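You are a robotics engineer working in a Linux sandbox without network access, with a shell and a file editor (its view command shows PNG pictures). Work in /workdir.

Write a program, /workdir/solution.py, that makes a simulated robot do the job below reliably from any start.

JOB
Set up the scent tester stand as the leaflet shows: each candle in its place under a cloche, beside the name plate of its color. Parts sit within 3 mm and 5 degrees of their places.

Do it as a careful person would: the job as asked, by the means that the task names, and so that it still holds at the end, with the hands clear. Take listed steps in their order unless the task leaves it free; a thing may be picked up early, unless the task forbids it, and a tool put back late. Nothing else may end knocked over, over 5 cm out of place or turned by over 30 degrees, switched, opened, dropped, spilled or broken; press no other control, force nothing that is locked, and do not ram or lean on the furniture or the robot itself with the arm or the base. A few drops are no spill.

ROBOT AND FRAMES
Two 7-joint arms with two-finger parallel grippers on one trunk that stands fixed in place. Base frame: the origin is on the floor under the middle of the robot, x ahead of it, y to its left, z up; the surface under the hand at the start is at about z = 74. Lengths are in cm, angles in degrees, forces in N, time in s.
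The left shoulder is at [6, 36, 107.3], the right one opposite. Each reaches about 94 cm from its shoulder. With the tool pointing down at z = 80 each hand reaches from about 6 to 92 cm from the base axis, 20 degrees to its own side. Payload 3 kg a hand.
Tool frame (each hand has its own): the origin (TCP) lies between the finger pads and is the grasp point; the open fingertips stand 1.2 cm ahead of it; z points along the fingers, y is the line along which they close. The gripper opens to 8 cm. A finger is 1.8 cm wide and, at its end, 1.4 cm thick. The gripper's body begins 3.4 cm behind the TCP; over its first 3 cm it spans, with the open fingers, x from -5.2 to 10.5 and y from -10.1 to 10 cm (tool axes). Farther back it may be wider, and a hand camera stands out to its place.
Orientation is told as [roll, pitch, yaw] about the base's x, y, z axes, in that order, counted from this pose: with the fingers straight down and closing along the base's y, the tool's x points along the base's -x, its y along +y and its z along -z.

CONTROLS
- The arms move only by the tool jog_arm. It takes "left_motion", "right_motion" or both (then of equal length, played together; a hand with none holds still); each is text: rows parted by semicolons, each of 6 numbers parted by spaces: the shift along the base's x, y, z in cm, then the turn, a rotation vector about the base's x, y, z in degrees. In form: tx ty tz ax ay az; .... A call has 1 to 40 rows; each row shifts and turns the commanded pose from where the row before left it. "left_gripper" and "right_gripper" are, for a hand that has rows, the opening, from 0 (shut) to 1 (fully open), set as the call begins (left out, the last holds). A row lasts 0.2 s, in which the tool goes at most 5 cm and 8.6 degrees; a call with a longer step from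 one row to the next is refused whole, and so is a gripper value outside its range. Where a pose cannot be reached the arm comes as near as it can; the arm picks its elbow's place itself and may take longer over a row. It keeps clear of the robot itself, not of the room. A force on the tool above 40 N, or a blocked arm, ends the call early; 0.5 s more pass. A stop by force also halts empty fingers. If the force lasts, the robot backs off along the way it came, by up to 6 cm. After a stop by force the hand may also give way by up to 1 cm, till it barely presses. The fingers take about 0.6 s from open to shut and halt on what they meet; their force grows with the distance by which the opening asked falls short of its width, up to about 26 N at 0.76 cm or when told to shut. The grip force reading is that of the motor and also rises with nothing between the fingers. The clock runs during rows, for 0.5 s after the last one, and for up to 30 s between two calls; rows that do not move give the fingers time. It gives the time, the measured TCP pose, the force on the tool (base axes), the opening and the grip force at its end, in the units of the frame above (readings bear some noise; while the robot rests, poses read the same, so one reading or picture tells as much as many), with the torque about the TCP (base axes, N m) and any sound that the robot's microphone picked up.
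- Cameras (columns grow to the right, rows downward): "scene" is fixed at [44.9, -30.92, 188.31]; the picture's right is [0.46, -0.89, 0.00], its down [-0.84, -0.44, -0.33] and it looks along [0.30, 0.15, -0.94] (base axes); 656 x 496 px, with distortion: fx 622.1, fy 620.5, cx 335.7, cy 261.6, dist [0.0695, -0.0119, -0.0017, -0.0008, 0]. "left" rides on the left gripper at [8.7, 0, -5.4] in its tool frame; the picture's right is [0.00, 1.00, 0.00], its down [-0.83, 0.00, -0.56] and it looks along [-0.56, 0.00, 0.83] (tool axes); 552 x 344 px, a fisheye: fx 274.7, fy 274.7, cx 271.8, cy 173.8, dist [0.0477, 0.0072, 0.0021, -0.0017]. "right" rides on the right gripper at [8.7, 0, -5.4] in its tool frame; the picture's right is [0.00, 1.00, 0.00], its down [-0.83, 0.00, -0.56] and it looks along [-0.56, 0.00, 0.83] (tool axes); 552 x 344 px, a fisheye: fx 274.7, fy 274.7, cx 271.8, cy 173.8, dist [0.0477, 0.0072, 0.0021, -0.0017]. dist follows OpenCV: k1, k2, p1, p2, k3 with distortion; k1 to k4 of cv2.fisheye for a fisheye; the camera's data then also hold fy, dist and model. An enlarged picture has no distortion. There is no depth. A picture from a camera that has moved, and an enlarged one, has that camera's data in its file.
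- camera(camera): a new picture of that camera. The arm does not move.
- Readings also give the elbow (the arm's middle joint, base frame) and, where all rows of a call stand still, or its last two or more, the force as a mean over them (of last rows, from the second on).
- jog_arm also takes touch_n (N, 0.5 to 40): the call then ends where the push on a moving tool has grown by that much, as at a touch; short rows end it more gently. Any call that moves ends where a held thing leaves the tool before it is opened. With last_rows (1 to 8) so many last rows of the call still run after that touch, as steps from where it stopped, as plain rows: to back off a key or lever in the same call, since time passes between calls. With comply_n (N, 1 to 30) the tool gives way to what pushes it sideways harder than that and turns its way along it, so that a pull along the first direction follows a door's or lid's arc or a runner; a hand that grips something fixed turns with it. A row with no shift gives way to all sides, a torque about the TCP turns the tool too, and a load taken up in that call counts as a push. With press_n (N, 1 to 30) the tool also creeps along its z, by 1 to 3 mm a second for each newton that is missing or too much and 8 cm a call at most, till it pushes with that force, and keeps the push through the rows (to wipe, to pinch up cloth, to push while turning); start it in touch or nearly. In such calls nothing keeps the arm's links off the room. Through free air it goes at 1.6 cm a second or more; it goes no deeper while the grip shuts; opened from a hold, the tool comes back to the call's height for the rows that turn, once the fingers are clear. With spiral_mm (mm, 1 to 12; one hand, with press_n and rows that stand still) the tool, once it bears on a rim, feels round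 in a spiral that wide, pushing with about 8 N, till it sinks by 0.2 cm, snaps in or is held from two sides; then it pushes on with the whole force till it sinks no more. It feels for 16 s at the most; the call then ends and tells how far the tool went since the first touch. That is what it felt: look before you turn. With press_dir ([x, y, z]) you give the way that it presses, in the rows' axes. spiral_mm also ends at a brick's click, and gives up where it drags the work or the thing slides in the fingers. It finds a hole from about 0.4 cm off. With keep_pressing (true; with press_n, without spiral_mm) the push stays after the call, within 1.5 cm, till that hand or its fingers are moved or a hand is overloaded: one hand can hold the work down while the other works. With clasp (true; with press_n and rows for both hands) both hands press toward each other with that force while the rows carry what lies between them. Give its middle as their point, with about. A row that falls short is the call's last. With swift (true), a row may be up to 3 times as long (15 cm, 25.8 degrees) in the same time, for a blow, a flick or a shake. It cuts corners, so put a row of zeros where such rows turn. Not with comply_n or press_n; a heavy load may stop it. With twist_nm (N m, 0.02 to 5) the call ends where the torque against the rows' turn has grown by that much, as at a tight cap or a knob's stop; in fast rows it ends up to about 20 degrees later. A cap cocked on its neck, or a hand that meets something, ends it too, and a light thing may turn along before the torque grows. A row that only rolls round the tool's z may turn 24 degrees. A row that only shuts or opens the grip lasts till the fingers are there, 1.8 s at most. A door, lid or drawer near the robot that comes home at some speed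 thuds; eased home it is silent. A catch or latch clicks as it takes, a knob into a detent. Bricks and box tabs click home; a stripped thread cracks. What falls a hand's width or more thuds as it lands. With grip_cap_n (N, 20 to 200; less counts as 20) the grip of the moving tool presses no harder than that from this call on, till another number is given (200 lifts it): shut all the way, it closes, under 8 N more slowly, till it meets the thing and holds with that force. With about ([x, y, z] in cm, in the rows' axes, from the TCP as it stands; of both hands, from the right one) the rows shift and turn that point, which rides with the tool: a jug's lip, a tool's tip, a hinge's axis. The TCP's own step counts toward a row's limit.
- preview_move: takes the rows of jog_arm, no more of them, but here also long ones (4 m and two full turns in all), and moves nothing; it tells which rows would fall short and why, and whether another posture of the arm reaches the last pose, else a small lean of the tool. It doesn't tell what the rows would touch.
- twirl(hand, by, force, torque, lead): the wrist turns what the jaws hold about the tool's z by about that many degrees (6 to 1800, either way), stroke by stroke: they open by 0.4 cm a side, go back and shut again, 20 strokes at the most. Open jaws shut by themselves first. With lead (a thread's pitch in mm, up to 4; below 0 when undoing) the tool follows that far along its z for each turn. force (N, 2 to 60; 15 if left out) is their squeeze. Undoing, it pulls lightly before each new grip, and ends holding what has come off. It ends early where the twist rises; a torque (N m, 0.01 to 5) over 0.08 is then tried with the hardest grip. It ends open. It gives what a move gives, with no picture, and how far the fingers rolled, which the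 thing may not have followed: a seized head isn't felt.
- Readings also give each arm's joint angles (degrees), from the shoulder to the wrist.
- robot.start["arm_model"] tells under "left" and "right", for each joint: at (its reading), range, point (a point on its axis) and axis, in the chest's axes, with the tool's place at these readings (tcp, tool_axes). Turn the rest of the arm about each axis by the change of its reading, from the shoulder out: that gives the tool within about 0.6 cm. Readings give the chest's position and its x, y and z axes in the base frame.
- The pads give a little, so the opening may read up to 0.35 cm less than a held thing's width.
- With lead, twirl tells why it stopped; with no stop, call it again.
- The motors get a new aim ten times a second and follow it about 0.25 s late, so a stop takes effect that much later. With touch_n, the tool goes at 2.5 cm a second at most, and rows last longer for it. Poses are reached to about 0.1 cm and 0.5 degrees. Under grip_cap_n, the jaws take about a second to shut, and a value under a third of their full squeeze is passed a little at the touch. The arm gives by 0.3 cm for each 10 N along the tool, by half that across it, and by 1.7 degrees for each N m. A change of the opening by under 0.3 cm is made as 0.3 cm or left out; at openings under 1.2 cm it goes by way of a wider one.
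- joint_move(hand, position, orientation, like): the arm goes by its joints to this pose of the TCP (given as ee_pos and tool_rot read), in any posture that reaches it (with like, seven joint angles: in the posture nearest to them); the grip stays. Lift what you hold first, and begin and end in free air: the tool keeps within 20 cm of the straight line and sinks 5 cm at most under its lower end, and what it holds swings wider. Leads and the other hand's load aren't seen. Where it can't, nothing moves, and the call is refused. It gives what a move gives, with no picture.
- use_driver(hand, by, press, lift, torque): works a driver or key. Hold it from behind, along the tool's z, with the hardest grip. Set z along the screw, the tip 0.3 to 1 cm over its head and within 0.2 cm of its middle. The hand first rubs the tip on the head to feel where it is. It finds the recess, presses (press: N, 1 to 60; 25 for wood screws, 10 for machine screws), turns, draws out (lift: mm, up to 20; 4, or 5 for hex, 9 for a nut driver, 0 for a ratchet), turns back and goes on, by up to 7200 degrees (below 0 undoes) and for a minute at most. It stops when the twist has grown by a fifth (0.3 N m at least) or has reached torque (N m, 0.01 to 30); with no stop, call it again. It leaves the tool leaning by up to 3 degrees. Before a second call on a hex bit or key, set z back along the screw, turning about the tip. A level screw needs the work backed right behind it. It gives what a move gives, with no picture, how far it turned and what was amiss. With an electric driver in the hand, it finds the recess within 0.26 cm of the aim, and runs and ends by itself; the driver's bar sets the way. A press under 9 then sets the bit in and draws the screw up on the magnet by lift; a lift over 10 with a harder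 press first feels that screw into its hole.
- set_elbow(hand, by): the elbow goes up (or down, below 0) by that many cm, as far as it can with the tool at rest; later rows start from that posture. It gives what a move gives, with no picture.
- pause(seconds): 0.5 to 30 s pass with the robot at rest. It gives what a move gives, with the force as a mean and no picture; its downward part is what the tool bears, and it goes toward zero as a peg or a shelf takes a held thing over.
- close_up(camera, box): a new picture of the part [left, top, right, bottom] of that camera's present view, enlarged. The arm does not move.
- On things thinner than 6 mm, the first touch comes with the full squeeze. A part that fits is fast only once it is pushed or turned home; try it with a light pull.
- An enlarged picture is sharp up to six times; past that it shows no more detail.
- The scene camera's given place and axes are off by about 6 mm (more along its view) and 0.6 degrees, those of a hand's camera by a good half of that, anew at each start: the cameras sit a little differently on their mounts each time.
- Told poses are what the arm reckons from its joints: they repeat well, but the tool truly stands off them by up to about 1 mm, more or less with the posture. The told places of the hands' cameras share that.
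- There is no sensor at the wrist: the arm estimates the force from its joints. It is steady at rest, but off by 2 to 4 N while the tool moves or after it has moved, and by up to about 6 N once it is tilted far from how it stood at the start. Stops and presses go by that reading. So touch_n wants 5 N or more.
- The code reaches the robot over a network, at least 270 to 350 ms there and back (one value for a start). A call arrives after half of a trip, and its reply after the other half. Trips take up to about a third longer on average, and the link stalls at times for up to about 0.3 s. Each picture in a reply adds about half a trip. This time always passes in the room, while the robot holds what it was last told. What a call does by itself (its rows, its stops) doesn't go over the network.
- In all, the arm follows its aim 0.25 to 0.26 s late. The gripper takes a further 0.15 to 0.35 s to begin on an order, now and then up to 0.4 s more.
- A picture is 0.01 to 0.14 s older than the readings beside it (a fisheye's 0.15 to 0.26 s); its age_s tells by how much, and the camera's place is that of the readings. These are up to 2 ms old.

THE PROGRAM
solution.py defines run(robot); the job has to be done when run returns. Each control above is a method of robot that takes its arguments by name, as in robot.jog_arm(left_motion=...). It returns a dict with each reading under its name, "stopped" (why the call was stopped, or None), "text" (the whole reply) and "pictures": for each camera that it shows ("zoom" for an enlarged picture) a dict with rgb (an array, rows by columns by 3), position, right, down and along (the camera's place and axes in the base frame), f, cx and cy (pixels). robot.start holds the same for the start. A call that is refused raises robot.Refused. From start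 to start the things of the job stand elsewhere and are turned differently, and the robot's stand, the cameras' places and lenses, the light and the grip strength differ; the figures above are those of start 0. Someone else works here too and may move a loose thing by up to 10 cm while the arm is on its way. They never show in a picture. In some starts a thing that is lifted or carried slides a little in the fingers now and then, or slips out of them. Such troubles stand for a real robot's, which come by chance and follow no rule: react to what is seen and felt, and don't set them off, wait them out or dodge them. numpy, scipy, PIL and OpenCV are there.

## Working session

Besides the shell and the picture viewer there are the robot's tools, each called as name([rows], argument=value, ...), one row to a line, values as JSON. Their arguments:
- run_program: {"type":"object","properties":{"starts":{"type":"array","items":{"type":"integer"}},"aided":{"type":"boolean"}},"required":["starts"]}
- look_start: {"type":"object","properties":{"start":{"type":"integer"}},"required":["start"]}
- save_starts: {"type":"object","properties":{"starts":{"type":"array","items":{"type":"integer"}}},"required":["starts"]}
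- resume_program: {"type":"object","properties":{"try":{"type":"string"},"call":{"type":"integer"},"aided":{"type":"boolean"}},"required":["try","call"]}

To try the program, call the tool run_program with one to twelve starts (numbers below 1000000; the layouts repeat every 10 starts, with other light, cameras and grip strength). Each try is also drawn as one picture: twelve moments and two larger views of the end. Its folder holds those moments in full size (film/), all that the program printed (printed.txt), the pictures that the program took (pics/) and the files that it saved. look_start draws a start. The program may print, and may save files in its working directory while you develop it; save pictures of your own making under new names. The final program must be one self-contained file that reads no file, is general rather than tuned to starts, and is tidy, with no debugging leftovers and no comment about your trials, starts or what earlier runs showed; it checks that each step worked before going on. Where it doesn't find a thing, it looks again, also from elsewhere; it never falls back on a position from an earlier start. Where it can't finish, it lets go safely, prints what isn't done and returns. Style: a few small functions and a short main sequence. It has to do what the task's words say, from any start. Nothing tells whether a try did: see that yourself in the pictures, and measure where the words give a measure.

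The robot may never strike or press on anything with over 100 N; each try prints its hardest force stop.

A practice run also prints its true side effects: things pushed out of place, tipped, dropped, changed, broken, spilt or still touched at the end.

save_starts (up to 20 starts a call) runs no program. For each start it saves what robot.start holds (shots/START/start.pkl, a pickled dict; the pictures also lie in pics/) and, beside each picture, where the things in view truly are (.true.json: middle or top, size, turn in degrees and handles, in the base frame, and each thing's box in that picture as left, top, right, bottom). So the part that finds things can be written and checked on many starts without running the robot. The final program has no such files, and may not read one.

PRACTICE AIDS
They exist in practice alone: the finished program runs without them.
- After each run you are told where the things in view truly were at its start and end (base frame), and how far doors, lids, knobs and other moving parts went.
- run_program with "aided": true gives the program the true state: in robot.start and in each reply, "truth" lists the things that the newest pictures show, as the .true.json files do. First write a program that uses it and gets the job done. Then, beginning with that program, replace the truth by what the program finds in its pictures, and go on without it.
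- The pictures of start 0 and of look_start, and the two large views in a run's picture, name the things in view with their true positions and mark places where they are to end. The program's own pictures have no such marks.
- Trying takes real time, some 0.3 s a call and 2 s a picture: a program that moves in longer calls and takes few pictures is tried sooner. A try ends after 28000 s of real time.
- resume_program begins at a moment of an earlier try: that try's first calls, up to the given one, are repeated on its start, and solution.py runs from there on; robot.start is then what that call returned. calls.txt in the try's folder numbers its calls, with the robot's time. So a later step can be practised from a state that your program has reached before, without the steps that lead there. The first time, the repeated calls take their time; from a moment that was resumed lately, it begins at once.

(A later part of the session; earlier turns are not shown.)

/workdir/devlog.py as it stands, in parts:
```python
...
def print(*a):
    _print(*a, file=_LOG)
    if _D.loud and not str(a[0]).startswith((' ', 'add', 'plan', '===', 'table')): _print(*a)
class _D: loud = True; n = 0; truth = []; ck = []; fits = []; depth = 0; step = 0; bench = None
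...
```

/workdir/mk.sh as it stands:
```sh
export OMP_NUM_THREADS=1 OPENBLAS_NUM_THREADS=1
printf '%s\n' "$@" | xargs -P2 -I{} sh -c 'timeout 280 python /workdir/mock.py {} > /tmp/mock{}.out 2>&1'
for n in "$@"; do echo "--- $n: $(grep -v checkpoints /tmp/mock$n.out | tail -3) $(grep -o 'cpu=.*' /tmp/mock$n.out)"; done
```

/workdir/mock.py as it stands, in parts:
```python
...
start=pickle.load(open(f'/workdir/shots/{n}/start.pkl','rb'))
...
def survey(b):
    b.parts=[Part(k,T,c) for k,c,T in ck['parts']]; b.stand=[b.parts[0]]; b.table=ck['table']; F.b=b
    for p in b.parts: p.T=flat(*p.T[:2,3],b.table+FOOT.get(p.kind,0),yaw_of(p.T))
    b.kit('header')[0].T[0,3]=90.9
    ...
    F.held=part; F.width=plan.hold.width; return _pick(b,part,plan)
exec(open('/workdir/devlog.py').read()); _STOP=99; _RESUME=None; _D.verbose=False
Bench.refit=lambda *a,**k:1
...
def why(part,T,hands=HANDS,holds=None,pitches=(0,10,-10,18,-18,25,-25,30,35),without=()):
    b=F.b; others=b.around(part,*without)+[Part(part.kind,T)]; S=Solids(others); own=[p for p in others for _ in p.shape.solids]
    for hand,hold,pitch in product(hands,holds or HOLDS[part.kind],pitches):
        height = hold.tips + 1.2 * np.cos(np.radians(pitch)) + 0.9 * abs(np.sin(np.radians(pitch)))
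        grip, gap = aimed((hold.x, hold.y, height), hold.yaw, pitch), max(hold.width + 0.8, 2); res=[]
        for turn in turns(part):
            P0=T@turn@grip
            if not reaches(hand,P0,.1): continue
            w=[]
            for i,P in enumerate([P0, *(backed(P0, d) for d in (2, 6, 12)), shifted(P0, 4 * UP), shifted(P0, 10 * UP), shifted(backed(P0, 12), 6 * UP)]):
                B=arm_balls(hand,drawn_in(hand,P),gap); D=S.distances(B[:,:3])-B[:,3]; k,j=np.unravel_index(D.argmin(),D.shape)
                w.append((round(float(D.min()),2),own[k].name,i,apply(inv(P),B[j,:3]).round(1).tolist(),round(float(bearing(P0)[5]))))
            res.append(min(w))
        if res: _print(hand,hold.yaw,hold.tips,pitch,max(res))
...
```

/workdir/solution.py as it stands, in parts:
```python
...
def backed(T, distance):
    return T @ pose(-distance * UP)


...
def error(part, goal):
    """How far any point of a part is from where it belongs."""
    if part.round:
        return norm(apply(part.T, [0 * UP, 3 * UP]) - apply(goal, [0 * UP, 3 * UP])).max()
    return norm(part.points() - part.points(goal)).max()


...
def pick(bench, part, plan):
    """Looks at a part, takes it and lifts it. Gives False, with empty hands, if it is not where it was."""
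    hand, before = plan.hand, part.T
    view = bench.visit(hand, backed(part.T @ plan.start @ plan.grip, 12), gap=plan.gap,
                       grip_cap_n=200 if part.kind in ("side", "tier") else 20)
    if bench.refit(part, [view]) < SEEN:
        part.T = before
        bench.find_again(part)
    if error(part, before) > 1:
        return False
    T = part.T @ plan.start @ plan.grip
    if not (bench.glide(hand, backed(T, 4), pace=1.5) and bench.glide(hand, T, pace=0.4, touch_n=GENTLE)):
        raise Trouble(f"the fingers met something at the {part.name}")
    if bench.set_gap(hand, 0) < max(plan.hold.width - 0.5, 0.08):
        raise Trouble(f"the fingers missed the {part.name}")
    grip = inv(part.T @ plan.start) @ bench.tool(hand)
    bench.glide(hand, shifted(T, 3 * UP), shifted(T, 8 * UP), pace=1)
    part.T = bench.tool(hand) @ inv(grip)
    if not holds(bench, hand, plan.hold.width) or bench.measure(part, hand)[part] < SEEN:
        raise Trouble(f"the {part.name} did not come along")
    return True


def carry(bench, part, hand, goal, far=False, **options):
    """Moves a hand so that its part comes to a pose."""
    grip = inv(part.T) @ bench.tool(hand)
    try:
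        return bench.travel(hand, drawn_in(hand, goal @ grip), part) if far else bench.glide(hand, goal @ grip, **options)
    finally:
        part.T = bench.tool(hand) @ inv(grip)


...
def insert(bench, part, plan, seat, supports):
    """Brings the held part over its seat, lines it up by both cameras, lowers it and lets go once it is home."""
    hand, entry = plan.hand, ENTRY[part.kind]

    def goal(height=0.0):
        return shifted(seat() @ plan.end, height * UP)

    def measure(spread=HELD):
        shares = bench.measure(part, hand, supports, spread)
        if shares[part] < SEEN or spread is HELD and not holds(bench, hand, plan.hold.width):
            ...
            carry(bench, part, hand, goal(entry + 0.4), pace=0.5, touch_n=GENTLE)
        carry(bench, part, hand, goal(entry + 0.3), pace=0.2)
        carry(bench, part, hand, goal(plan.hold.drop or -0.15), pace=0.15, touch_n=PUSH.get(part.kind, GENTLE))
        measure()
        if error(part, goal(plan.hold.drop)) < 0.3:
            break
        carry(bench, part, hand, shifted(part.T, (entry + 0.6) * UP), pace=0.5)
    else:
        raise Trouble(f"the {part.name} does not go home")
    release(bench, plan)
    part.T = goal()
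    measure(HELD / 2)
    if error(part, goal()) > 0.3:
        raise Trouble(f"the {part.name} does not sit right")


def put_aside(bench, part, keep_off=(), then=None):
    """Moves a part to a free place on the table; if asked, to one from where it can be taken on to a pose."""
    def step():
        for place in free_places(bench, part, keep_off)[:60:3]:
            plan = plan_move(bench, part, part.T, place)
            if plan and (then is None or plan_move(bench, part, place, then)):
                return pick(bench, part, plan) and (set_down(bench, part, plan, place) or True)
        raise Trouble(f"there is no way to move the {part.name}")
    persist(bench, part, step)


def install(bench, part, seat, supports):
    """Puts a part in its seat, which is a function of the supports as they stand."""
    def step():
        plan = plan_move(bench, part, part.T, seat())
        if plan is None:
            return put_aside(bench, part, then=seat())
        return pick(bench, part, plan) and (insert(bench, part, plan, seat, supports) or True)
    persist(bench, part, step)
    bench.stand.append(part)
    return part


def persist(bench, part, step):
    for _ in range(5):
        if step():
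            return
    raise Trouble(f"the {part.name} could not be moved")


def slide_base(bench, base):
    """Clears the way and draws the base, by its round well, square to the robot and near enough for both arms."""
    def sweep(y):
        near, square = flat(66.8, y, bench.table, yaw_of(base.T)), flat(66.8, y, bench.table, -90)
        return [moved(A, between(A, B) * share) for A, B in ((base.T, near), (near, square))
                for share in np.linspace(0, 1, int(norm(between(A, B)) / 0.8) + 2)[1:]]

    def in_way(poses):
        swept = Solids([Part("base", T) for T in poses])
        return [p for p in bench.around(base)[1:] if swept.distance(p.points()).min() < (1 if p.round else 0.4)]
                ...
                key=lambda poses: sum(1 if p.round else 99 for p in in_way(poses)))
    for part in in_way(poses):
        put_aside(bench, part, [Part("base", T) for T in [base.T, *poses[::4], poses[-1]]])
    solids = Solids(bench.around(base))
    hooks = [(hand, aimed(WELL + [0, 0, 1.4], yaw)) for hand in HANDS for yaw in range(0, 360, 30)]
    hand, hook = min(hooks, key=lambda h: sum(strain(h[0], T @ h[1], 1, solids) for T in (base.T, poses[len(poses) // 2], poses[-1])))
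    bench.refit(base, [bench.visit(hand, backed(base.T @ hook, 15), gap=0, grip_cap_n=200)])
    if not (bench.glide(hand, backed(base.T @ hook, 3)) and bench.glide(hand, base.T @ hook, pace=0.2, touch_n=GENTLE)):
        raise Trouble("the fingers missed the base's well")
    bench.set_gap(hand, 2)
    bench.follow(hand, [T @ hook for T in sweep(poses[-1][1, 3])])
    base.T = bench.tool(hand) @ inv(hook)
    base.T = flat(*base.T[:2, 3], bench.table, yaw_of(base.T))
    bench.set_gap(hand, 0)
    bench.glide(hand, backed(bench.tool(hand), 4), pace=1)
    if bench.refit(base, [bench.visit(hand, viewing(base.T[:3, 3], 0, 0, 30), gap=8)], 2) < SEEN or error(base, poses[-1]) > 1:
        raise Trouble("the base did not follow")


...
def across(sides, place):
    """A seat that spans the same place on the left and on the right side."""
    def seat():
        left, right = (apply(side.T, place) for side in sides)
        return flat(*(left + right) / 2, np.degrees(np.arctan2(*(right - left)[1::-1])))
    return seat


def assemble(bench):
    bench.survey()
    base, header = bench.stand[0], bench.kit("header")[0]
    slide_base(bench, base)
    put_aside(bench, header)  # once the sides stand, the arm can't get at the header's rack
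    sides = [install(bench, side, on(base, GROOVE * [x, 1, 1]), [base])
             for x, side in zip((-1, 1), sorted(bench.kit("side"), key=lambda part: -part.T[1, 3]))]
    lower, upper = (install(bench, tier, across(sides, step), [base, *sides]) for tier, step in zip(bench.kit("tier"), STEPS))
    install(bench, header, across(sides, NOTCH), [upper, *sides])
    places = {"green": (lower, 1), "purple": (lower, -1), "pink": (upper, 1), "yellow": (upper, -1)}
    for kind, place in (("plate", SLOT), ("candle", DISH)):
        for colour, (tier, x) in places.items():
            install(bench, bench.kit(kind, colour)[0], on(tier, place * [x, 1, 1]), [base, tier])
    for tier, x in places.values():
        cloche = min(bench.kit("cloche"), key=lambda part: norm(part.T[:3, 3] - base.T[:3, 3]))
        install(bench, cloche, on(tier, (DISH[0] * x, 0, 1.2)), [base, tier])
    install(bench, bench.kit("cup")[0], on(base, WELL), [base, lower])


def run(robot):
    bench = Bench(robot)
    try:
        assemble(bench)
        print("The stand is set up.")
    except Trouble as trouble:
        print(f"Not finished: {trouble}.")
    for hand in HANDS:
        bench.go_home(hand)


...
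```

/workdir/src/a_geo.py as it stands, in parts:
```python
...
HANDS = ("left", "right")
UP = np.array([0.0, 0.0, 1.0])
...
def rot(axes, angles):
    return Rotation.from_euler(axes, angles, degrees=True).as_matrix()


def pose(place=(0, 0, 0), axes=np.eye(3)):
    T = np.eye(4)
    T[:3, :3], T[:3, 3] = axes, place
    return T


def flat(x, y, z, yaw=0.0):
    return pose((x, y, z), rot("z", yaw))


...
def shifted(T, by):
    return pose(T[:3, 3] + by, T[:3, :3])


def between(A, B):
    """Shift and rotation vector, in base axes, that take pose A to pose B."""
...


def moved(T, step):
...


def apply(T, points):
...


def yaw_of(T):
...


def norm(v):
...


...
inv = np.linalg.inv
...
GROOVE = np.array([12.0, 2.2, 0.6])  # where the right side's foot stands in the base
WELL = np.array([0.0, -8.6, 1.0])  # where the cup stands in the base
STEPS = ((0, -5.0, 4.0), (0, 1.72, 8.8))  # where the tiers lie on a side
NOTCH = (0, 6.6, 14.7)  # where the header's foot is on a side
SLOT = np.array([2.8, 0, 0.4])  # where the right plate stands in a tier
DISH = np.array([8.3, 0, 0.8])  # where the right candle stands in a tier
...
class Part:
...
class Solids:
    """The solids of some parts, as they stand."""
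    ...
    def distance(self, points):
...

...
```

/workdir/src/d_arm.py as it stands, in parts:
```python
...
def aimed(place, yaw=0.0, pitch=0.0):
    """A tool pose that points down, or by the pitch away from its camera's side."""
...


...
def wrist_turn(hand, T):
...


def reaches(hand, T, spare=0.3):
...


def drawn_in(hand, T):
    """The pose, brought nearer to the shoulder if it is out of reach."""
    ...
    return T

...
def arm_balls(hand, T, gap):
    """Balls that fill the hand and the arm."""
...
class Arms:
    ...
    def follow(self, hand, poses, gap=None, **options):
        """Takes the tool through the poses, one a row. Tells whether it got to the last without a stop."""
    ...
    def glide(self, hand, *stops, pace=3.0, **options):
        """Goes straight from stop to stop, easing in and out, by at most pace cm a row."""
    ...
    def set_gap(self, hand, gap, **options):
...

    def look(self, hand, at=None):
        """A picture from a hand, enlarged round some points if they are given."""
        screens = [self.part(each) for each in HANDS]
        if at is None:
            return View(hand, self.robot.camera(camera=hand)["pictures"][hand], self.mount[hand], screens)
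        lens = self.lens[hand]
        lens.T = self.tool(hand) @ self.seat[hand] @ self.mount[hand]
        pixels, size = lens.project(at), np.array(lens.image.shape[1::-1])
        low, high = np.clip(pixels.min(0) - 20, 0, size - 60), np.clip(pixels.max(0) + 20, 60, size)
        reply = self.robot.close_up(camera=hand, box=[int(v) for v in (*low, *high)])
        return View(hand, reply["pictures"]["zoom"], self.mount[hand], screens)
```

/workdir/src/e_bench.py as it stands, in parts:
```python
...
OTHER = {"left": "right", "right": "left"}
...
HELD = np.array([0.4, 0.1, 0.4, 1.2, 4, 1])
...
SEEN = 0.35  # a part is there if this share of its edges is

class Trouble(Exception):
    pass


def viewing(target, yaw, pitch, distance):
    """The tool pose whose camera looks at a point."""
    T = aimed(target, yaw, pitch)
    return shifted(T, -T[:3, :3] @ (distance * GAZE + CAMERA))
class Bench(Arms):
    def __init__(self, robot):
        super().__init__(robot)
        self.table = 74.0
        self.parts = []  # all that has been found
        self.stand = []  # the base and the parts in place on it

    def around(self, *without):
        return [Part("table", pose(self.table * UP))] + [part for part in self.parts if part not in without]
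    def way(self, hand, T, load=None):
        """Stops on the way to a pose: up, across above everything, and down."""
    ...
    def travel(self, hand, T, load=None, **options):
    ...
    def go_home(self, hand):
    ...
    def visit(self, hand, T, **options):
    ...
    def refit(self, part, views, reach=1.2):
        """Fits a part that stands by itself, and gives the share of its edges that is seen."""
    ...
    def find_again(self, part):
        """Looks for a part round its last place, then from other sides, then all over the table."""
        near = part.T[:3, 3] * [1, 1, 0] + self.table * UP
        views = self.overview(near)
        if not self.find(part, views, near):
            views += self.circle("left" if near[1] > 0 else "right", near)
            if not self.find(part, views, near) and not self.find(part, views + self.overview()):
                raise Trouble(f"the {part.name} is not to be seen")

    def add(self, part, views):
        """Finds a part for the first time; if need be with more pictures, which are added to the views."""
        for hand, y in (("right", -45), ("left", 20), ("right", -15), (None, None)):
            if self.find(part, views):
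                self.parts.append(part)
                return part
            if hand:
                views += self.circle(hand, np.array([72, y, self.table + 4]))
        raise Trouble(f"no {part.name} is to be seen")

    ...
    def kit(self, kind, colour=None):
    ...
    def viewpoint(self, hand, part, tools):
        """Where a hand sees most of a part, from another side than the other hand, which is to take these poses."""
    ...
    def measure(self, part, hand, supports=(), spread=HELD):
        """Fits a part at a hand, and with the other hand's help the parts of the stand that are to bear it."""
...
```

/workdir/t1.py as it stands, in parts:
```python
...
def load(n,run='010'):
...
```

```bash
cd /workdir && export OMP_NUM_THREADS=1; (python mock.py 4 "p=b.kit('plate','pink')[0]; up=[t for t in b.stand if t.kind=='tier'][1]; _print(base.T[:3,3]); why(p,up.T@pose(SLOT),pitches=(0,10,-10,18,-18))" > tmp/o4 2>&1 &  python mock.py 7 "p=b.kit('plate','green')[0]; _print(p.T[:3,3],base.T[:3,3]); why(p,p.T)" > tmp/o7 2>&1; wait); cut -c1-120 tmp/o4; cut -c1-120 tmp/o7; grep -h '^plan' /tmp/mock0/log.txt | grep -v 'None' | cut -c1-170
```

```text
Not finished: there is no way to move the pink plate.
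checkpoints [0, 19, 30, 43, 57, 71, 85, 100, 113, 126] cpu=30
[ 66.8  -14.04  73.97]
left 0 2.5 0 (-0.55, 'header', 0, [-1.4, -4.2, -6.1], 90)
left 0 2.5 -10 (-0.55, 'header', 0, [-1.4, -4.2, -6.1], 90)
left 0 2.5 -18 (-0.55, 'header', 0, [-1.4, -4.2, -6.1], 90)
left 180 2.5 0 (-0.55, 'header', 0, [1.4, 4.2, -6.1], -90)
left 180 2.5 10 (-0.55, 'header', 0, [1.4, 4.2, -6.1], -90)
left 180 2.5 18 (-0.55, 'header', 0, [1.4, 4.2, -6.1], -90)
right 0 2.5 0 (-0.55, 'header', 0, [-1.4, -4.2, -6.1], 90)
right 0 2.5 10 (-0.55, 'header', 0, [-1.4, -4.2, -4.3], 90)
right 0 2.5 -10 (-0.55, 'header', 0, [-1.4, -4.2, -6.1], 90)
right 0 2.5 18 (-0.55, 'header', 0, [-1.4, -4.2, -4.3], 90)
right 0 2.5 -18 (-0.55, 'header', 0, [-1.4, -4.2, -6.1], 90)
right 180 2.5 0 (-0.55, 'header', 0, [1.4, 4.2, -6.1], -90)
right 180 2.5 10 (-0.55, 'header', 0, [1.4, 4.2, -6.1], -90)
right 180 2.5 -10 (-0.55, 'header', 0, [1.4, 4.2, -4.3], -90)
right 180 2.5 18 (-0.55, 'header', 0, [1.4, 4.2, -6.1], -90)
right 180 2.5 -18 (-0.55, 'header', 0, [1.4, 4.2, -4.3], -90)
Not finished: there is no way to move the green plate.
checkpoints [0, 9, 20, 33, 47, 61, 76, 91] cpu=25
[84.3   0.24 74.49] [ 66.8  -19.05  73.89]
left 90 2.4 25 (-1.48, 'side', 2, [0.0, -8.0, -10.0], 0)
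left 90 2.4 30 (-1.92, 'side', 2, [0.0, -8.0, -10.0], 0)
left 90 2.4 35 (-2.04, 'header', 2, [0.0, -8.0, -10.0], 0)
left 90 3.45 25 (-0.7, 'side', 2, [1.4, -7.6, -7.8], 0)
left 90 3.45 30 (-1.78, 'header', 2, [0.0, -8.0, -10.0], 0)
left 90 3.45 35 (-2.04, 'header', 2, [0.0, -8.0, -10.0], 0)
right 90 2.4 30 (-1.92, 'side', 2, [0.0, -8.0, -10.0], 0)
right 90 2.4 35 (-2.04, 'header', 2, [0.0, -8.0, -10.0], 0)
right 90 3.45 25 (-1.41, 'header', 0, [3.1, -11.3, -20.7], 0)
right 90 3.45 30 (-1.78, 'header', 2, [0.0, -8.0, -10.0], 0)
right 90 3.45 35 (-2.04, 'header', 2, [0.0, -8.0, -10.0], 0)
plan header ->[ 77.   -67.91  73.79] right cost 3.40 (0.0, 0.6, 0.0, 0.0, 3.2, 1.0, 0.0) tool0 [ 90.4  -13.85  78.65  32.    -0.   -89.99] tool1 [ 77.   -67.91  78.19   0
plan side ->[69.   -1.91 74.39] right cost 2.88 (90.0, 0.9, 0.0, 0.3, 7.0, 0.7, 0.0) tool0 [ 75.65 -49.28  82.71  -0.   -18.    -0.14] tool1 [ 69.3   -1.91  82.81  -0.   
plan side ->[ 69.   -25.91  74.39] right cost 2.84 (90.0, 0.9, 0.0, 0.3, 7.0, 0.7, 0.0) tool0 [ 75.72 -55.75  82.71  -0.   -18.     0.01] tool1 [ 69.3  -25.91  82.81  -0.
plan tier ->[ 64.   -13.91  78.39] left cost 2.87 (0.0, 5.8, -2.0, 0.0, 0.2, 0.4, 0.0) tool0 [76.21 20.46 75.19  0.    0.   -4.56] tool1 [ 64.   -11.91  79.79   0.     0.
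plan tier ->[ 70.72 -13.91  83.19] left cost 2.58 (0.0, 5.8, 0.0, 0.0, 0.2, 0.0, 0.0) tool0 [ 82.95  33.86  75.33  -0.   -10.    -5.2 ] tool1 [ 70.72 -13.91  84.73  -0.  
plan header ->[ 75.6  -13.91  89.09] right cost 0.94 (0.0, 0.6, 0.0, 0.0, 2.4, 0.0, 0.0) tool0 [ 77.   -67.91  77.39   0.     0.     0.  ] tool1 [ 75.6  -13.91  92.69   0
plan green plate ->[ 64.   -16.71  78.79] left cost 3.49 (90.0, 4.4, 0.0, 0.0, 2.4, 0.0, 0.0) tool0 [ 84.29   5.25  78.21  -0.   -18.    -0.69] tool1 [ 64.   -16.71  82.6
plan purple plate ->[ 64.   -11.11  78.79] left cost 2.03 (0.0, 0.3, 0.0, 0.0, 2.5, 0.0, 0.0) tool0 [ 79.54   5.68  78.23   0.   -10.   -89.8 ] tool1 [ 64.   -11.11  82.6
plan pink plate ->[ 70.72 -16.71  83.59] left cost 1.86 (90.0, 4.4, 0.0, 0.0, 2.4, 0.0, 0.0) tool0 [ 84.7   12.23  78.21  -0.   -18.    -0.57] tool1 [ 70.72 -16.71  87.41
plan yellow plate ->[ 70.72 -11.11  83.59] left cost 5.73 (90.0, 4.4, 0.0, 0.0, 3.45, 3.0, 0.7) tool0 [ 79.57  12.41  79.26  -0.   -18.    -0.79] tool1 [ 70.72 -11.11  88
plan green candle ->[ 64.   -22.21  79.19] right cost 3.79 (0.0, 3.8, 0.0, 0.0, 0.8, 0.0, 0.0) tool0 [ 61.31  12.09  76.01   0.   -18.    45.07] tool1 [ 64.   -22.21  81.
plan purple candle ->[64.   -5.61 79.19] left cost 4.36 (0.0, 3.8, 0.0, 0.0, 0.8, 0.0, 0.0) tool0 [  75.13    8.91   76.01   -0.    -18.   -150.23] tool1 [ 64.    -5.61  
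plan pink candle ->[ 70.72 -22.21  83.99] right cost 4.67 (0.0, 3.8, 0.0, 0.0, 0.8, 0.0, 0.0) tool0 [ 60.66   4.49  76.06   0.   -25.   -45.  ] tool1 [ 70.72 -22.21  86.2
plan yellow candle ->[70.72 -5.61 83.99] left cost 4.16 (0.0, 3.8, 0.0, 0.0, 0.8, 0.0, 0.0) tool0 [ 66.71   4.89  76.08   0.   -30.   -60.27] tool1 [ 70.72  -5.61  86.28 
plan cloche ->[ 64.   -22.21  79.59] right cost 3.92 (0.0, 1.54, 0.0, 0.0, 5.05, 0.0, 0.0) tool0 [ 71.65 -33.37  80.18  -0.    10.   -59.3 ] tool1 [ 64.   -22.21  85.98  
plan cloche ->[64.   -5.61 79.59] right cost 3.76 (0.0, 1.54, 0.0, 0.0, 5.05, 0.0, 0.0) tool0 [ 62.04 -33.49  80.18   0.   -10.    14.03] tool1 [ 64.    -5.61  85.98  -0.
plan cloche ->[ 70.72 -22.21  84.39] right cost 3.77 (0.0, 1.54, 0.0, 0.0, 5.05, 0.0, 0.0) tool0 [ 80.94 -37.66  80.18  -0.   -10.   -15.79] tool1 [ 70.72 -22.21  90.78  
plan cloche ->[70.72 -5.61 84.39] right cost 3.77 (0.0, 1.54, 0.0, 0.0, 5.05, 0.0, 0.0) tool0 [ 58.46 -42.01  80.18  -0.   -10.     0.04] tool1 [ 70.72  -5.61  90.78   0.
plan cup ->[ 58.2  -13.91  74.79] right cost 2.87 (0.0, 3.6, 0.0, 0.0, 1.2, 0.0, 0.0) tool0 [ 88.15 -40.38  76.33  -0.   -10.     0.38] tool1 [ 58.2  -13.91  77.33  -0.  
```

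```bash
cd /workdir && cat > src/f_plan.py <<'E'


# ---------------------------------------------------------------- choosing grips and places

# A hold: the tool's yaw on the part, the width between the pads, their x and y, and the height of the fingertips.
Hold = namedtuple("Hold", "yaw width x y tips cost drop", defaults=(0, 0))
HOLDS = {
    "side": [Hold(90, 0.9, 0, y, 7, (1.7 - y) / 2) for y in (1.7, 0.3)],
    "tier": [Hold(0, 5.8, x, 0, 0.3, abs(x) / 5) for x in (0, -2, 2, -4, 4)],
    "header": [Hold(yaw, 0.6, 0, 0, 2.4) for yaw in (0, 180)],
    "plate": [Hold(yaw, 0.3, 0, 0, 2.5) for yaw in (0, 180)] + [Hold(90, 4.4, 0, 0, 2.4), Hold(90, 4.4, 0, 0, 3.45, 3, 0.7)],
    "candle": [Hold(0, 3.8, 0, 0, 0.8)],
    "cloche": [Hold(0, 1.54, 0, 0, 5.05)],
    "cup": [Hold(0, 3.6, 0, 0, 1.2)],
}
PINCH = Hold(0, 0.6, 12.2, 0, 2.2)  # on the near end of a header that is too far off for upright fingers
PITCHES = (0, 10, -10, 18, -18, 25, -25, 30, 35)
Plan = namedtuple("Plan", "cost hand hold gap grip start end")  # start and end are turns of the part, in its own axes


def about(point, axis, angle):
    return pose(point) @ pose(axes=rot(axis, angle)) @ pose(-np.array(point))


def turns(part):
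    """The turns that leave a part looking the same."""
    return [flat(0, 0, 0, yaw) for yaw in range(0, 360, 15 if part.round else 180 if part.kind == "tier" else 360)]


def leans():
    """The header as it will lie between leaning pads, which press it a little to the back wall of its rack."""
    return [pose((0, 0.15, 0)) @ about((0, 0, 3.15), "x", angle) for angle in range(12, 30)]


def above(T, height):
    return shifted(T, height * UP)


def strain(hand, T, gap, solids):
    """What it costs to bring a hand down to a pose and up again; inf if it can't be done."""
    if not reaches(hand, T, 0.1):
        return np.inf
    room = np.inf
    for height in (0, 1.5, 4, 8, 12):
        room = np.minimum(room, solids.room(arm_balls(hand, drawn_in(hand, above(T, height)), gap)))
        if room.min() < 0.04:
            return np.inf
    return (np.maximum(1 - room, 0) ** 2).sum() + wrist_turn(hand, T) / 300 + (not reaches(hand, T, 0.35))


def plan_move(bench, part, start, end, without=()):
    """The easiest way to take a part from one pose to another, or None."""
    far = part.kind == "header" and start[0, 3] > 88
    others, best = bench.around(part, *without), None
    for hand, hold, pitch in product(HANDS, [PINCH] if far else HOLDS[part.kind], [0] if far else PITCHES):
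        height = hold.tips + 1.2 * np.cos(np.radians(pitch)) + 0.9 * abs(np.sin(np.radians(pitch)))
        grip, gap = aimed((hold.x, hold.y, height), hold.yaw, pitch), max(hold.width + 0.8, 2.5 if far else 2)
        cost, chosen = hold.cost + abs(pitch) / 15, []
        for T, options in ((start, leans() if far else turns(part)), (above(end, hold.drop), turns(part))):
            if best and cost > best.cost or cost == np.inf:
                break
            solids = Solids(others + [Part(part.kind, T)])
            costs = [strain(hand, T @ turn @ grip, gap, solids) + 30 * (1 - turn[2, 2]) for turn in options]
            cost, chosen = cost + min(costs), chosen + [options[np.argmin(costs)]]
        if cost < (best.cost if best else np.inf):
            best = Plan(cost, hand, hold, gap, grip, *chosen)
    return best


def free_places(bench, part, keep_off=()):
    """Some poses on the table with room all round for a part, the nearest first."""
    middle, solids = bench.stand[0].T[1, 3], Solids([*bench.around(part)[1:], *keep_off])
    places = []
    for x, y, yaw in product(range(59, 80, 3), np.arange(-58, 56, 2) + middle, (0,) if part.round else (0, 180, -90)):
        T = flat(x, y, bench.table, yaw)
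        points = part.points(T)[::3]
        room = solids.distance(points).min()
        if room > 2 and points[:, 0].min() > 56 and np.abs(points[:, 1] - middle).max() < 62:
            places.append((norm(T[:2, 3] - part.T[:2, 3]) - 10 * min(room, 6), T))
    return [T for _, T in sorted(places, key=lambda place: place[0])][:90:3]
E
cat > src/g_job.py <<'E'


# ---------------------------------------------------------------- handling

ENTRY = {"side": 1.0, "tier": 1.4, "header": 3.3, "plate": 0.8, "candle": 0.5, "cloche": 2.5, "cup": 0.6}  # depth of seat
PUSH = {"side": 12, "tier": 12, "header": 12}  # force that ends a descent, if not the gentle one
GENTLE = 8


def error(part, goal):
    """How far any point of a part is from where it belongs."""
    if part.round:
        return norm(apply(part.T, [0 * UP, 3 * UP]) - apply(goal, [0 * UP, 3 * UP])).max()
    return norm(part.points() - part.points(goal)).max()


def holds(bench, plan):
    return max(plan.hold.width - 0.5, 0.08) < bench.gap(plan.hand) < plan.hold.width + 0.4


def check_held(bench, part, plan, supports=()):
    """Finds where the part now sits in the fingers."""
    if not holds(bench, plan) or bench.measure(part, plan.hand, supports, HELD * [1, 1, 1, 1, 1 + (plan.hold is PINCH), 1])[part] < SEEN:
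        raise Trouble(f"the {part.name} is not in the fingers")


def ease_out(bench, header, hand):
    """Raises the pinched header's far end, then its near end. It rights itself in the pads as it leaves the rack."""
    tool, corner = bench.tool(hand), (13.5, 0, 1.1)
    poses = [header.T @ about(corner, "y", angle) @ inv(header.T) @ tool for angle in np.linspace(0, 9, 6)[1:]]
    for back, up in [(0, 0.4)] * 2 + [(0.15, 0.2)] * 4 + [(0.4, 0.8)] * 3:
        poses.append(shifted(poses[-1], header.T[:3, :3] @ [0, -back, up]))
    bench.follow(hand, poses)


def pick(bench, part, plan):
    """Looks at a part, takes it and lifts it."""
    hand, before = plan.hand, part.T
    view = bench.visit(hand, above(part.T @ plan.start @ plan.grip, 12), gap=plan.gap,
                       grip_cap_n=30 if part.kind in ("side", "tier") else 20)
    if bench.refit(part, [view]) < SEEN or error(part, before) > 1:
        raise Trouble(f"the {part.name} is not where it was")
    T = part.T @ plan.start @ plan.grip
    if not (bench.glide(hand, above(T, 3.5), pace=1.5)
            and bench.glide(hand, T, pace=0.4, **{} if plan.hold is PINCH else {"touch_n": GENTLE})):
        raise Trouble(f"the fingers met something at the {part.name}")
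    if bench.shut(hand) < max(plan.hold.width - 0.5, 0.08):
        raise Trouble(f"the fingers missed the {part.name}")
    if plan.hold is PINCH:
        ease_out(bench, part, hand)
    bench.glide(hand, above(bench.tool(hand), 2), above(bench.tool(hand), 6), pace=1)
    part.T, bench.load = bench.tool(hand) @ inv(plan.grip), (part, plan)
    check_held(bench, part, plan)


def carry(bench, part, hand, goal, far=False, **options):
    """Moves a hand so that its part comes to a pose."""
    grip = inv(part.T) @ bench.tool(hand)
    try:
        return bench.travel(hand, drawn_in(hand, goal @ grip), part) if far else bench.glide(hand, goal @ grip, **options)
    finally:
        part.T = bench.tool(hand) @ inv(grip)


def release(bench, plan):
    bench.set_gap(plan.hand, plan.gap)
    bench.load, tool = None, bench.tool(plan.hand)
    bench.glide(plan.hand, above(tool, 3), above(tool, 10), pace=1)


def set_down(bench, part, plan, place):
    """Stands the held part on the table; one that is held by its end comes down on its other end first."""
    hand, goal = plan.hand, place @ plan.end @ about((13.5, 0, 0), "y", -3 * (plan.hold is PINCH))
    carry(bench, part, hand, above(goal, 5), far=True)
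    check_held(bench, part, plan)
    carry(bench, part, hand, above(goal, 1), pace=1)
    carry(bench, part, hand, above(goal, -0.6), pace=0.15, touch_n=GENTLE)
    release(bench, plan)
    part.T = place


def insert(bench, part, plan, seat, supports):
    """Brings the held part over its seat, lines it up by both cameras, lowers it and lets go once it is home."""
    hand, entry = plan.hand, ENTRY[part.kind]

    def goal(height=0.0):
        return above(seat() @ plan.end, height)

    carry(bench, part, hand, goal(entry + 2.5), far=True)
    tool = goal() @ inv(part.T) @ bench.tool(hand)
    tools = [tool, bench.tool(hand), above(tool, 10)]
    bench.travel(OTHER[hand], bench.viewpoint(OTHER[hand], Part(part.kind, goal(entry / 2)), tools), gap=8)
    for _ in range(4):
        for _ in range(4):
            check_held(bench, part, plan, supports)
            if error(part, goal(entry + 0.4)) < 0.2:
                break
            carry(bench, part, hand, goal(entry + 0.4), pace=0.5, touch_n=GENTLE)
        carry(bench, part, hand, goal(entry + 0.3), pace=0.2)
        carry(bench, part, hand, goal(plan.hold.drop or -0.3), pace=0.15, touch_n=PUSH.get(part.kind, GENTLE))
        check_held(bench, part, plan, supports)
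        if error(part, goal(plan.hold.drop)) < 0.3:
            break
        carry(bench, part, hand, above(part.T, entry + 0.6), pace=0.5)
    else:
        raise Trouble(f"the {part.name} does not go home")
    release(bench, plan)
    part.T = seat()
    if bench.measure(part, hand, supports, HELD / 2)[part] < SEEN or error(part, seat()) > 0.3:
        raise Trouble(f"the {part.name} does not sit right")


def let_go(bench):
    """Stands what a hand still holds on the table, and takes both hands out of the way."""
    if bench.load and holds(bench, bench.load[1]):
        part, plan = bench.load
        solids, grip = Solids(bench.around(part)), plan.end @ inv(part.T) @ bench.tool(plan.hand)
        bench.glide(plan.hand, above(bench.tool(plan.hand), 4), pace=1)
        part.T = bench.tool(plan.hand) @ inv(grip) @ plan.end
        for place in free_places(bench, part):
            if strain(plan.hand, place @ grip, plan.gap, solids) < np.inf:
                set_down(bench, part, plan, place)
                break
    bench.load = None
    for hand in HANDS:
        if bench.gap(hand) < 7.5:
            bench.set_gap(hand, bench.gap(hand) + 0.8)
        bench.go_home(hand)


def persist(bench, part, step):
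    """Repeats a step till it says that it is done; after trouble the part is looked for anew."""
    for _ in range(6):
        try:
            if step():
                return
        except Trouble as trouble:
            print(f"Trying again: {trouble}.")
            let_go(bench)
            bench.find_again(part)
    raise Stuck(f"the {part.name} could not be moved")


def make_room(bench, part, places):
    """Moves the loose things that keep the hand from a part."""
    loose = [other for other in bench.parts if other.round and other is not part and other not in bench.stand]
    plan = next(filter(None, (plan_move(bench, part, part.T, place, loose) for place in places)), None)
    if plan is None:
        raise Stuck(f"there is no way to move the {part.name}")
    T = part.T @ plan.start @ plan.grip
    for other in loose:
        if strain(plan.hand, T, plan.gap, Solids([other])) == np.inf:
            put_aside(bench, other, [bench.part(plan.hand, above(T, height)) for height in (0, -4, -8)])


def put_aside(bench, part, keep_off=(), then=None):
    """Moves a part to a free place on the table; if asked, to one from where it can be taken on to a pose."""
    def step():
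        places = free_places(bench, part, keep_off)
        for place in places:
            plan = plan_move(bench, part, part.T, place)
            if plan and (then is None or plan_move(bench, part, place, then)):
                pick(bench, part, plan)
                set_down(bench, part, plan, place)
                return True
        make_room(bench, part, places)
    persist(bench, part, step)


def install(bench, part, seat, supports):
    """Puts a part in its seat, which is a function of the supports as they stand."""
    def step():
        plan = plan_move(bench, part, part.T, seat())
        if plan is None:
            return put_aside(bench, part, then=seat())
        pick(bench, part, plan)
        insert(bench, part, plan, seat, supports)
        return True
    persist(bench, part, step)
    bench.stand.append(part)
    return part


def slide_base(bench, base):
    """Clears the way and draws the base, by its round well, square to the robot and near enough for both arms."""
    def sweep(y):
        near, square = flat(66.8, y, bench.table, yaw_of(base.T)), flat(66.8, y, bench.table, -90)
        return [moved(A, between(A, B) * share) for A, B in ((base.T, near), (near, square))
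                for share in np.linspace(0, 1, int(norm(between(A, B)) / 0.8) + 2)[1:]]

    def in_way(poses):
        swept = Solids([Part("base", T) for T in poses])
        return [p for p in bench.around(base)[1:] if swept.distance(p.points()).min() < (1 if p.round else 0.4)]

    def step():
        poses = min((sweep(base.T[1, 3] + dy) for dy in (0, -1, 1, -2, 2, -3)),
                    key=lambda poses: sum(1 if p.round else 99 for p in in_way(poses)))
        for part in in_way(poses):
            put_aside(bench, part, [Part("base", T) for T in [base.T, *poses[::4], poses[-1]]])
        solids, passed = Solids(bench.around(base)), (base.T, poses[len(poses) // 2], poses[-1])
        hooks = [(hand, aimed(WELL + [0, 0, 1.4], yaw)) for hand in HANDS for yaw in range(0, 360, 30)]
        hand, hook = min(hooks, key=lambda h: sum(strain(h[0], T @ h[1], 1, solids) for T in passed))
        view = bench.visit(hand, above(base.T @ hook, 15), gap=0, grip_cap_n=200)
        if bench.refit(base, [view]) < SEEN or error(base, passed[0]) > 1:
            raise Trouble("the base is not where it was")
        if not (bench.glide(hand, above(base.T @ hook, 3)) and bench.glide(hand, base.T @ hook, pace=0.2, touch_n=GENTLE)):
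            raise Trouble("the fingers missed the base's well")
        bench.set_gap(hand, 2)
        bench.follow(hand, [T @ hook for T in sweep(poses[-1][1, 3])])
        base.T = bench.tool(hand) @ inv(hook)
        base.T = flat(*base.T[:2, 3], bench.table, yaw_of(base.T))
        bench.set_gap(hand, 0)
        bench.glide(hand, above(bench.tool(hand), 4), pace=1)
        if bench.refit(base, [bench.visit(hand, viewing(base.T[:3, 3], 0, 0, 30), gap=8)], 2) < SEEN:
            raise Trouble("the base did not follow")
        return error(base, poses[-1]) < 1
    persist(bench, base, step)


# ---------------------------------------------------------------- the job


def on(support, place):
    return lambda: support.T @ pose(place)


def across(sides, place):
    """A seat that spans the same place on the left and on the right side."""
    def seat():
        left, right = (apply(side.T, place) for side in sides)
        return flat(*(left + right) / 2, np.degrees(np.arctan2(*(right - left)[1::-1])))
    return seat


def assemble(bench):
    bench.survey()
    base, header = bench.stand[0], bench.kit("header")[0]
    slide_base(bench, base)
    put_aside(bench, header, then=above(base.T, 15))  # once the sides stand, the arm can't get at the header's rack
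    sides = [install(bench, side, on(base, GROOVE * [x, 1, 1]), [base])
             for x, side in zip((-1, 1), sorted(bench.kit("side"), key=lambda part: -part.T[1, 3]))]
    lower, upper = (install(bench, tier, across(sides, step), [base, *sides]) for tier, step in zip(bench.kit("tier"), STEPS))
    install(bench, header, across(sides, NOTCH), [upper, *sides])
    places = {"green": (lower, 1), "purple": (lower, -1), "pink": (upper, 1), "yellow": (upper, -1)}
    for kind, place in (("plate", SLOT), ("candle", DISH)):
        for colour, (tier, x) in places.items():
            install(bench, bench.kit(kind, colour)[0], on(tier, place * [x, 1, 1]), [base, tier])
    for tier, x in places.values():
        cloche = min(bench.kit("cloche"), key=lambda part: norm(part.T[:3, 3] - base.T[:3, 3]))
        install(bench, cloche, on(tier, (DISH[0] * x, 0, 1.2)), [base, tier])
    install(bench, bench.kit("cup")[0], on(base, WELL), [base, lower])


def run(robot):
    bench = Bench(robot)
    try:
        assemble(bench)
        print("The stand is set up.")
    except (Trouble, Stuck) as trouble:
        print(f"Not finished: {trouble}.")
    let_go(bench)
E
python - <<'E'
import re
def sub(f,a,b):
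    s=open(f).read(); assert a in s,(f,a); open(f,'w').write(s.replace(a,b))
sub('src/e_bench.py','''class Trouble(Exception):
    pass
''','''class Trouble(Exception):
    """A step went wrong, and may be tried again."""


class Stuck(Exception):
    """The job can't go on."""
''')
sub('src/e_bench.py','''        self.stand = []  # the base and the parts in place on it
''','''        self.stand = []  # the base and the parts in place on it
        self.load = None  # the part that a hand holds, and the plan for it
''')
sub('src/e_bench.py','raise Trouble(f"the {part.name} is not to be seen")','raise Stuck(f"the {part.name} is not to be seen")')
sub('src/e_bench.py','raise Trouble(f"no {part.name} is to be seen")','raise Stuck(f"no {part.name} is to be seen")')
sub('src/d_arm.py','''    def look(self''','''    def shut(self, hand):
        self.follow(hand, [self.tool(hand)], 0)
        return self.gap(hand)

    def look(self''')
sub('mock.py','''for i,P in enumerate([P0, *(backed(P0, d) for d in (2, 6, 12)), shifted(P0, 4 * UP), shifted(P0, 10 * UP), shifted(backed(P0, 12), 6 * UP)]):''','''for i,P in enumerate([above(P0,d) for d in (0,1.5,4,8,12)]):''')
sub('devlog.py',"'plan', '===', 'table'","'plan', '===', 'table', 'checkp'")
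E
sh mk.sh 0 1 2 3 4 5 6 7 8 9; grep -h '!' /tmp/mock?/log.txt | cut -c1-100 | sort | uniq -c | sort -rn | head -20
```

```text
--- 0: Trying again: the side does not go home. 
--- 1:                   ^^^^^^^^^^
AttributeError: 'NoneType' object has no attribute 'image' 
--- 2: Trying again: the side does not go home. 
--- 3: Trying again: the side does not go home. 
--- 4: Not finished: there is no way to move the header. 
--- 5: Not finished: there is no way to move the header. 
--- 6: Trying again: the cup does not go home. 
--- 7: Trying again: the side does not go home. 
--- 8: Not finished: there is no way to move the header. 
--- 9: Not finished: there is no way to move the header. 
      1   !near right (np.float64(-0.4000386400974833), 'base', array([ 65.3, -14. ,  76.4]))
      1   !near right (np.float64(-0.4000345781982361), 'base', array([ 65.3, -19.1,  76.3]))
      1   !near right (np.float64(-0.4000295169653954), 'base', array([ 66.2, -10. ,  76.3]))
      1   !near right (np.float64(-0.4000190866164303), 'base', array([ 63.4, -15.4,  76.3]))
      1   !near right (np.float64(-0.400006280750182), 'base', array([ 66.3, -10.1,  76.2]))
      1   !near right (np.float64(-0.39998363629064787), 'base', array([70.5, -9.1, 76.3]))
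      1   !near right (np.float64(-0.39998363629064787), 'base', array([ 63.5, -10.5,  76.3]))
      1   !near right (np.float64(-0.39998363629064787), 'base', array([ 59.8, -13.5,  76.3]))
      1   !near right (np.float64(-0.39998363629064787), 'base', array([ 58.2, -18. ,  76.3]))
      1   !near right (np.float64(-0.3999832250402932), 'base', array([65.3, -9. , 76.3]))
      1   !near right (np.float64(-0.3999711168388615), 'base', array([65.2, -9.1, 76.3]))
      1   !near right (np.float64(-0.3999621217046098), 'base', array([ 62.5, -13.4,  76.2]))
      1   !near right (np.float64(-0.39995823346027354), 'base', array([ 66.3, -14.9,  76.3]))
      1   !arms right -5.1 [59.   13.01 82.65]
      1   !arms right -4.3 [59.   13.01 85.88]
      1   !arms right -2.9 [59.   13.01 81.48]
      1   !arms right -2.2 [59.   13.01 77.48]
      1   !arms left -5.3 [ 48.  50. 108.]
```

```bash
cd /workdir && python - <<'E'
s=open('mock.py').read()
s=s.replace("run(F)\n","_err=error\nerror=lambda p,g:_err(p,g)-.05\nrun(F)\n")
open('mock.py','w').write(s)
E
for n in 1 4 5 8 9; do echo "-- $n"; grep -v 'None [0-9.]*s$' /tmp/mock$n/log.txt | grep -v '!near' | head -9 | cut -c1-190; done; grep -B3 -A3 '!arms' /tmp/mock?/log.txt | head -30 | cut -c1-200
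```

```text
-- 1
=== step 0 survey  call 0 t=0 cpu=0
=== step 1 slide_base base call 0 t=0 cpu=0
plan cup ->[59.   15.99 73.78] right cost 0.71 (0.0, 3.6, 0.0, 0.0, 1.2, 0.0, 0.0) tool0 [59.74 -5.55 76.18  0.    0.   30.67] tool1 [59.   15.99 76.18  0.    0.   45.  ] 2.0s
=== step 2 put_aside header call 19 t=49 cpu=4
plan header ->[ 62.   -58.01  73.78] right cost 4.30 (0.0, 0.6, 12.2, 0.0, 2.2, 0.0, 0.0) tool0 [ 90.9  -21.17  77.76  25.     0.   -90.2 ] tool1 [ 62.   -70.21  77.18   0.     0.   -90.  ] 
plan header ->[ 66.8  -10.01  88.78] right cost 0.77 (180.0, 0.6, 0.0, 0.0, 2.4, 0.0, 0.0) tool0 [ 62.   -58.01  77.38   0.     0.    90.  ] tool1 [ 66.8  -10.01  92.38   0.     0.    90.  ]
=== step 3 install side call 31 t=86 cpu=6
plan side ->[69.    1.99 74.38] right cost 2.84 (90.0, 0.9, 0.0, 0.3, 7.0, 0.7, 0.0) tool0 [ 75.59 -44.32  82.7   -0.   -18.     0.16] tool1 [ 69.3    1.99  82.8   -0.   -18.     0.  ] 0.1s
=== step 4 install side call 44 t=127 cpu=7
-- 4
=== step 0 survey  call 0 t=0 cpu=0
=== step 1 slide_base base call 0 t=0 cpu=0
plan cup ->[ 59.   -54.04  73.97] right cost 0.80 (0.0, 3.6, 0.0, 0.0, 1.2, 0.0, 0.0) tool0 [ 58.86 -27.4   76.37   0.     0.     0.18] tool1 [ 59.   -54.04  76.37   0.     0.     0.  ] 1.9s
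=== step 2 put_aside header call 20 t=51 cpu=4
Not finished: there is no way to move the header.
checkpoints [0, 20] cpu=9
-- 5
=== step 0 survey  call 0 t=0 cpu=0
=== step 1 slide_base base call 0 t=0 cpu=0
=== step 2 put_aside header call 9 t=20 cpu=2
Not finished: there is no way to move the header.
checkpoints [0, 9] cpu=5
-- 8
=== step 0 survey  call 0 t=0 cpu=0
=== step 1 slide_base base call 0 t=0 cpu=0
plan yellow candle ->[59.   26.56 73.85] left cost 0.80 (0.0, 3.8, 0.0, 0.0, 0.8, 0.0, 0.0) tool0 [ 72.36  -0.01  75.85   0.     0.   -30.42] tool1 [ 59.    26.56  75.85   0.     0.   -15.  
=== step 2 put_aside header call 24 t=80 cpu=4
Not finished: there is no way to move the header.
checkpoints [0, 24] cpu=6
-- 9
=== step 0 survey  call 0 t=0 cpu=0
=== step 1 slide_base base call 0 t=0 cpu=0
plan cloche ->[ 59.   -48.6   73.89] right cost 2.21 (0.0, 1.54, 0.0, 0.0, 5.05, 0.0, 0.0) tool0 [ 59.5  -30.18  80.14   0.     0.    -0.57] tool1 [ 59.   -48.6   80.14   0.     0.   -15.  ]
=== step 2 put_aside header call 19 t=48 cpu=5
Not finished: there is no way to move the header.
checkpoints [0, 19] cpu=10
/tmp/mock6/log.txt-=== step 20 install cup call 272 t=807 cpu=48
/tmp/mock6/log.txt-plan cup ->[58.2  -8.99 74.94] right cost 2.61 (0.0, 3.6, 0.0, 0.0, 1.2, 0.0, 0.0) tool0 [ 88.48 -32.26  76.48   0.   -10.     0.41] tool1 [ 58.2   -8.99  77.48   0.   -10.    -0.  
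/tmp/mock6/log.txt-Trying again: the cup does not go home.
/tmp/mock6/log.txt:  !arms right -5.1 [59.   13.01 82.65]
/tmp/mock6/log.txt:  !arms right -2.9 [59.   13.01 81.48]
/tmp/mock6/log.txt:  !arms right -2.2 [59.   13.01 77.48]
/tmp/mock6/log.txt:  !arms right -4.3 [59.   13.01 85.88]
/tmp/mock6/log.txt:  !arms left -5.3 [ 48.  50. 108.]
/tmp/mock6/log.txt- ~~~~~~^^^^^^^^^^^^^^^^^^^^^^^^^^^^^^^^^^^^^^^^^^^^^^^^^^
/tmp/mock6/log.txt-  File "/workdir/src/c_search.py", line 84, in search
/tmp/mock6/log.txt-    best, yaw = map(np.copy, score_map(part.kind, part.colour, tuple(views), table))
```

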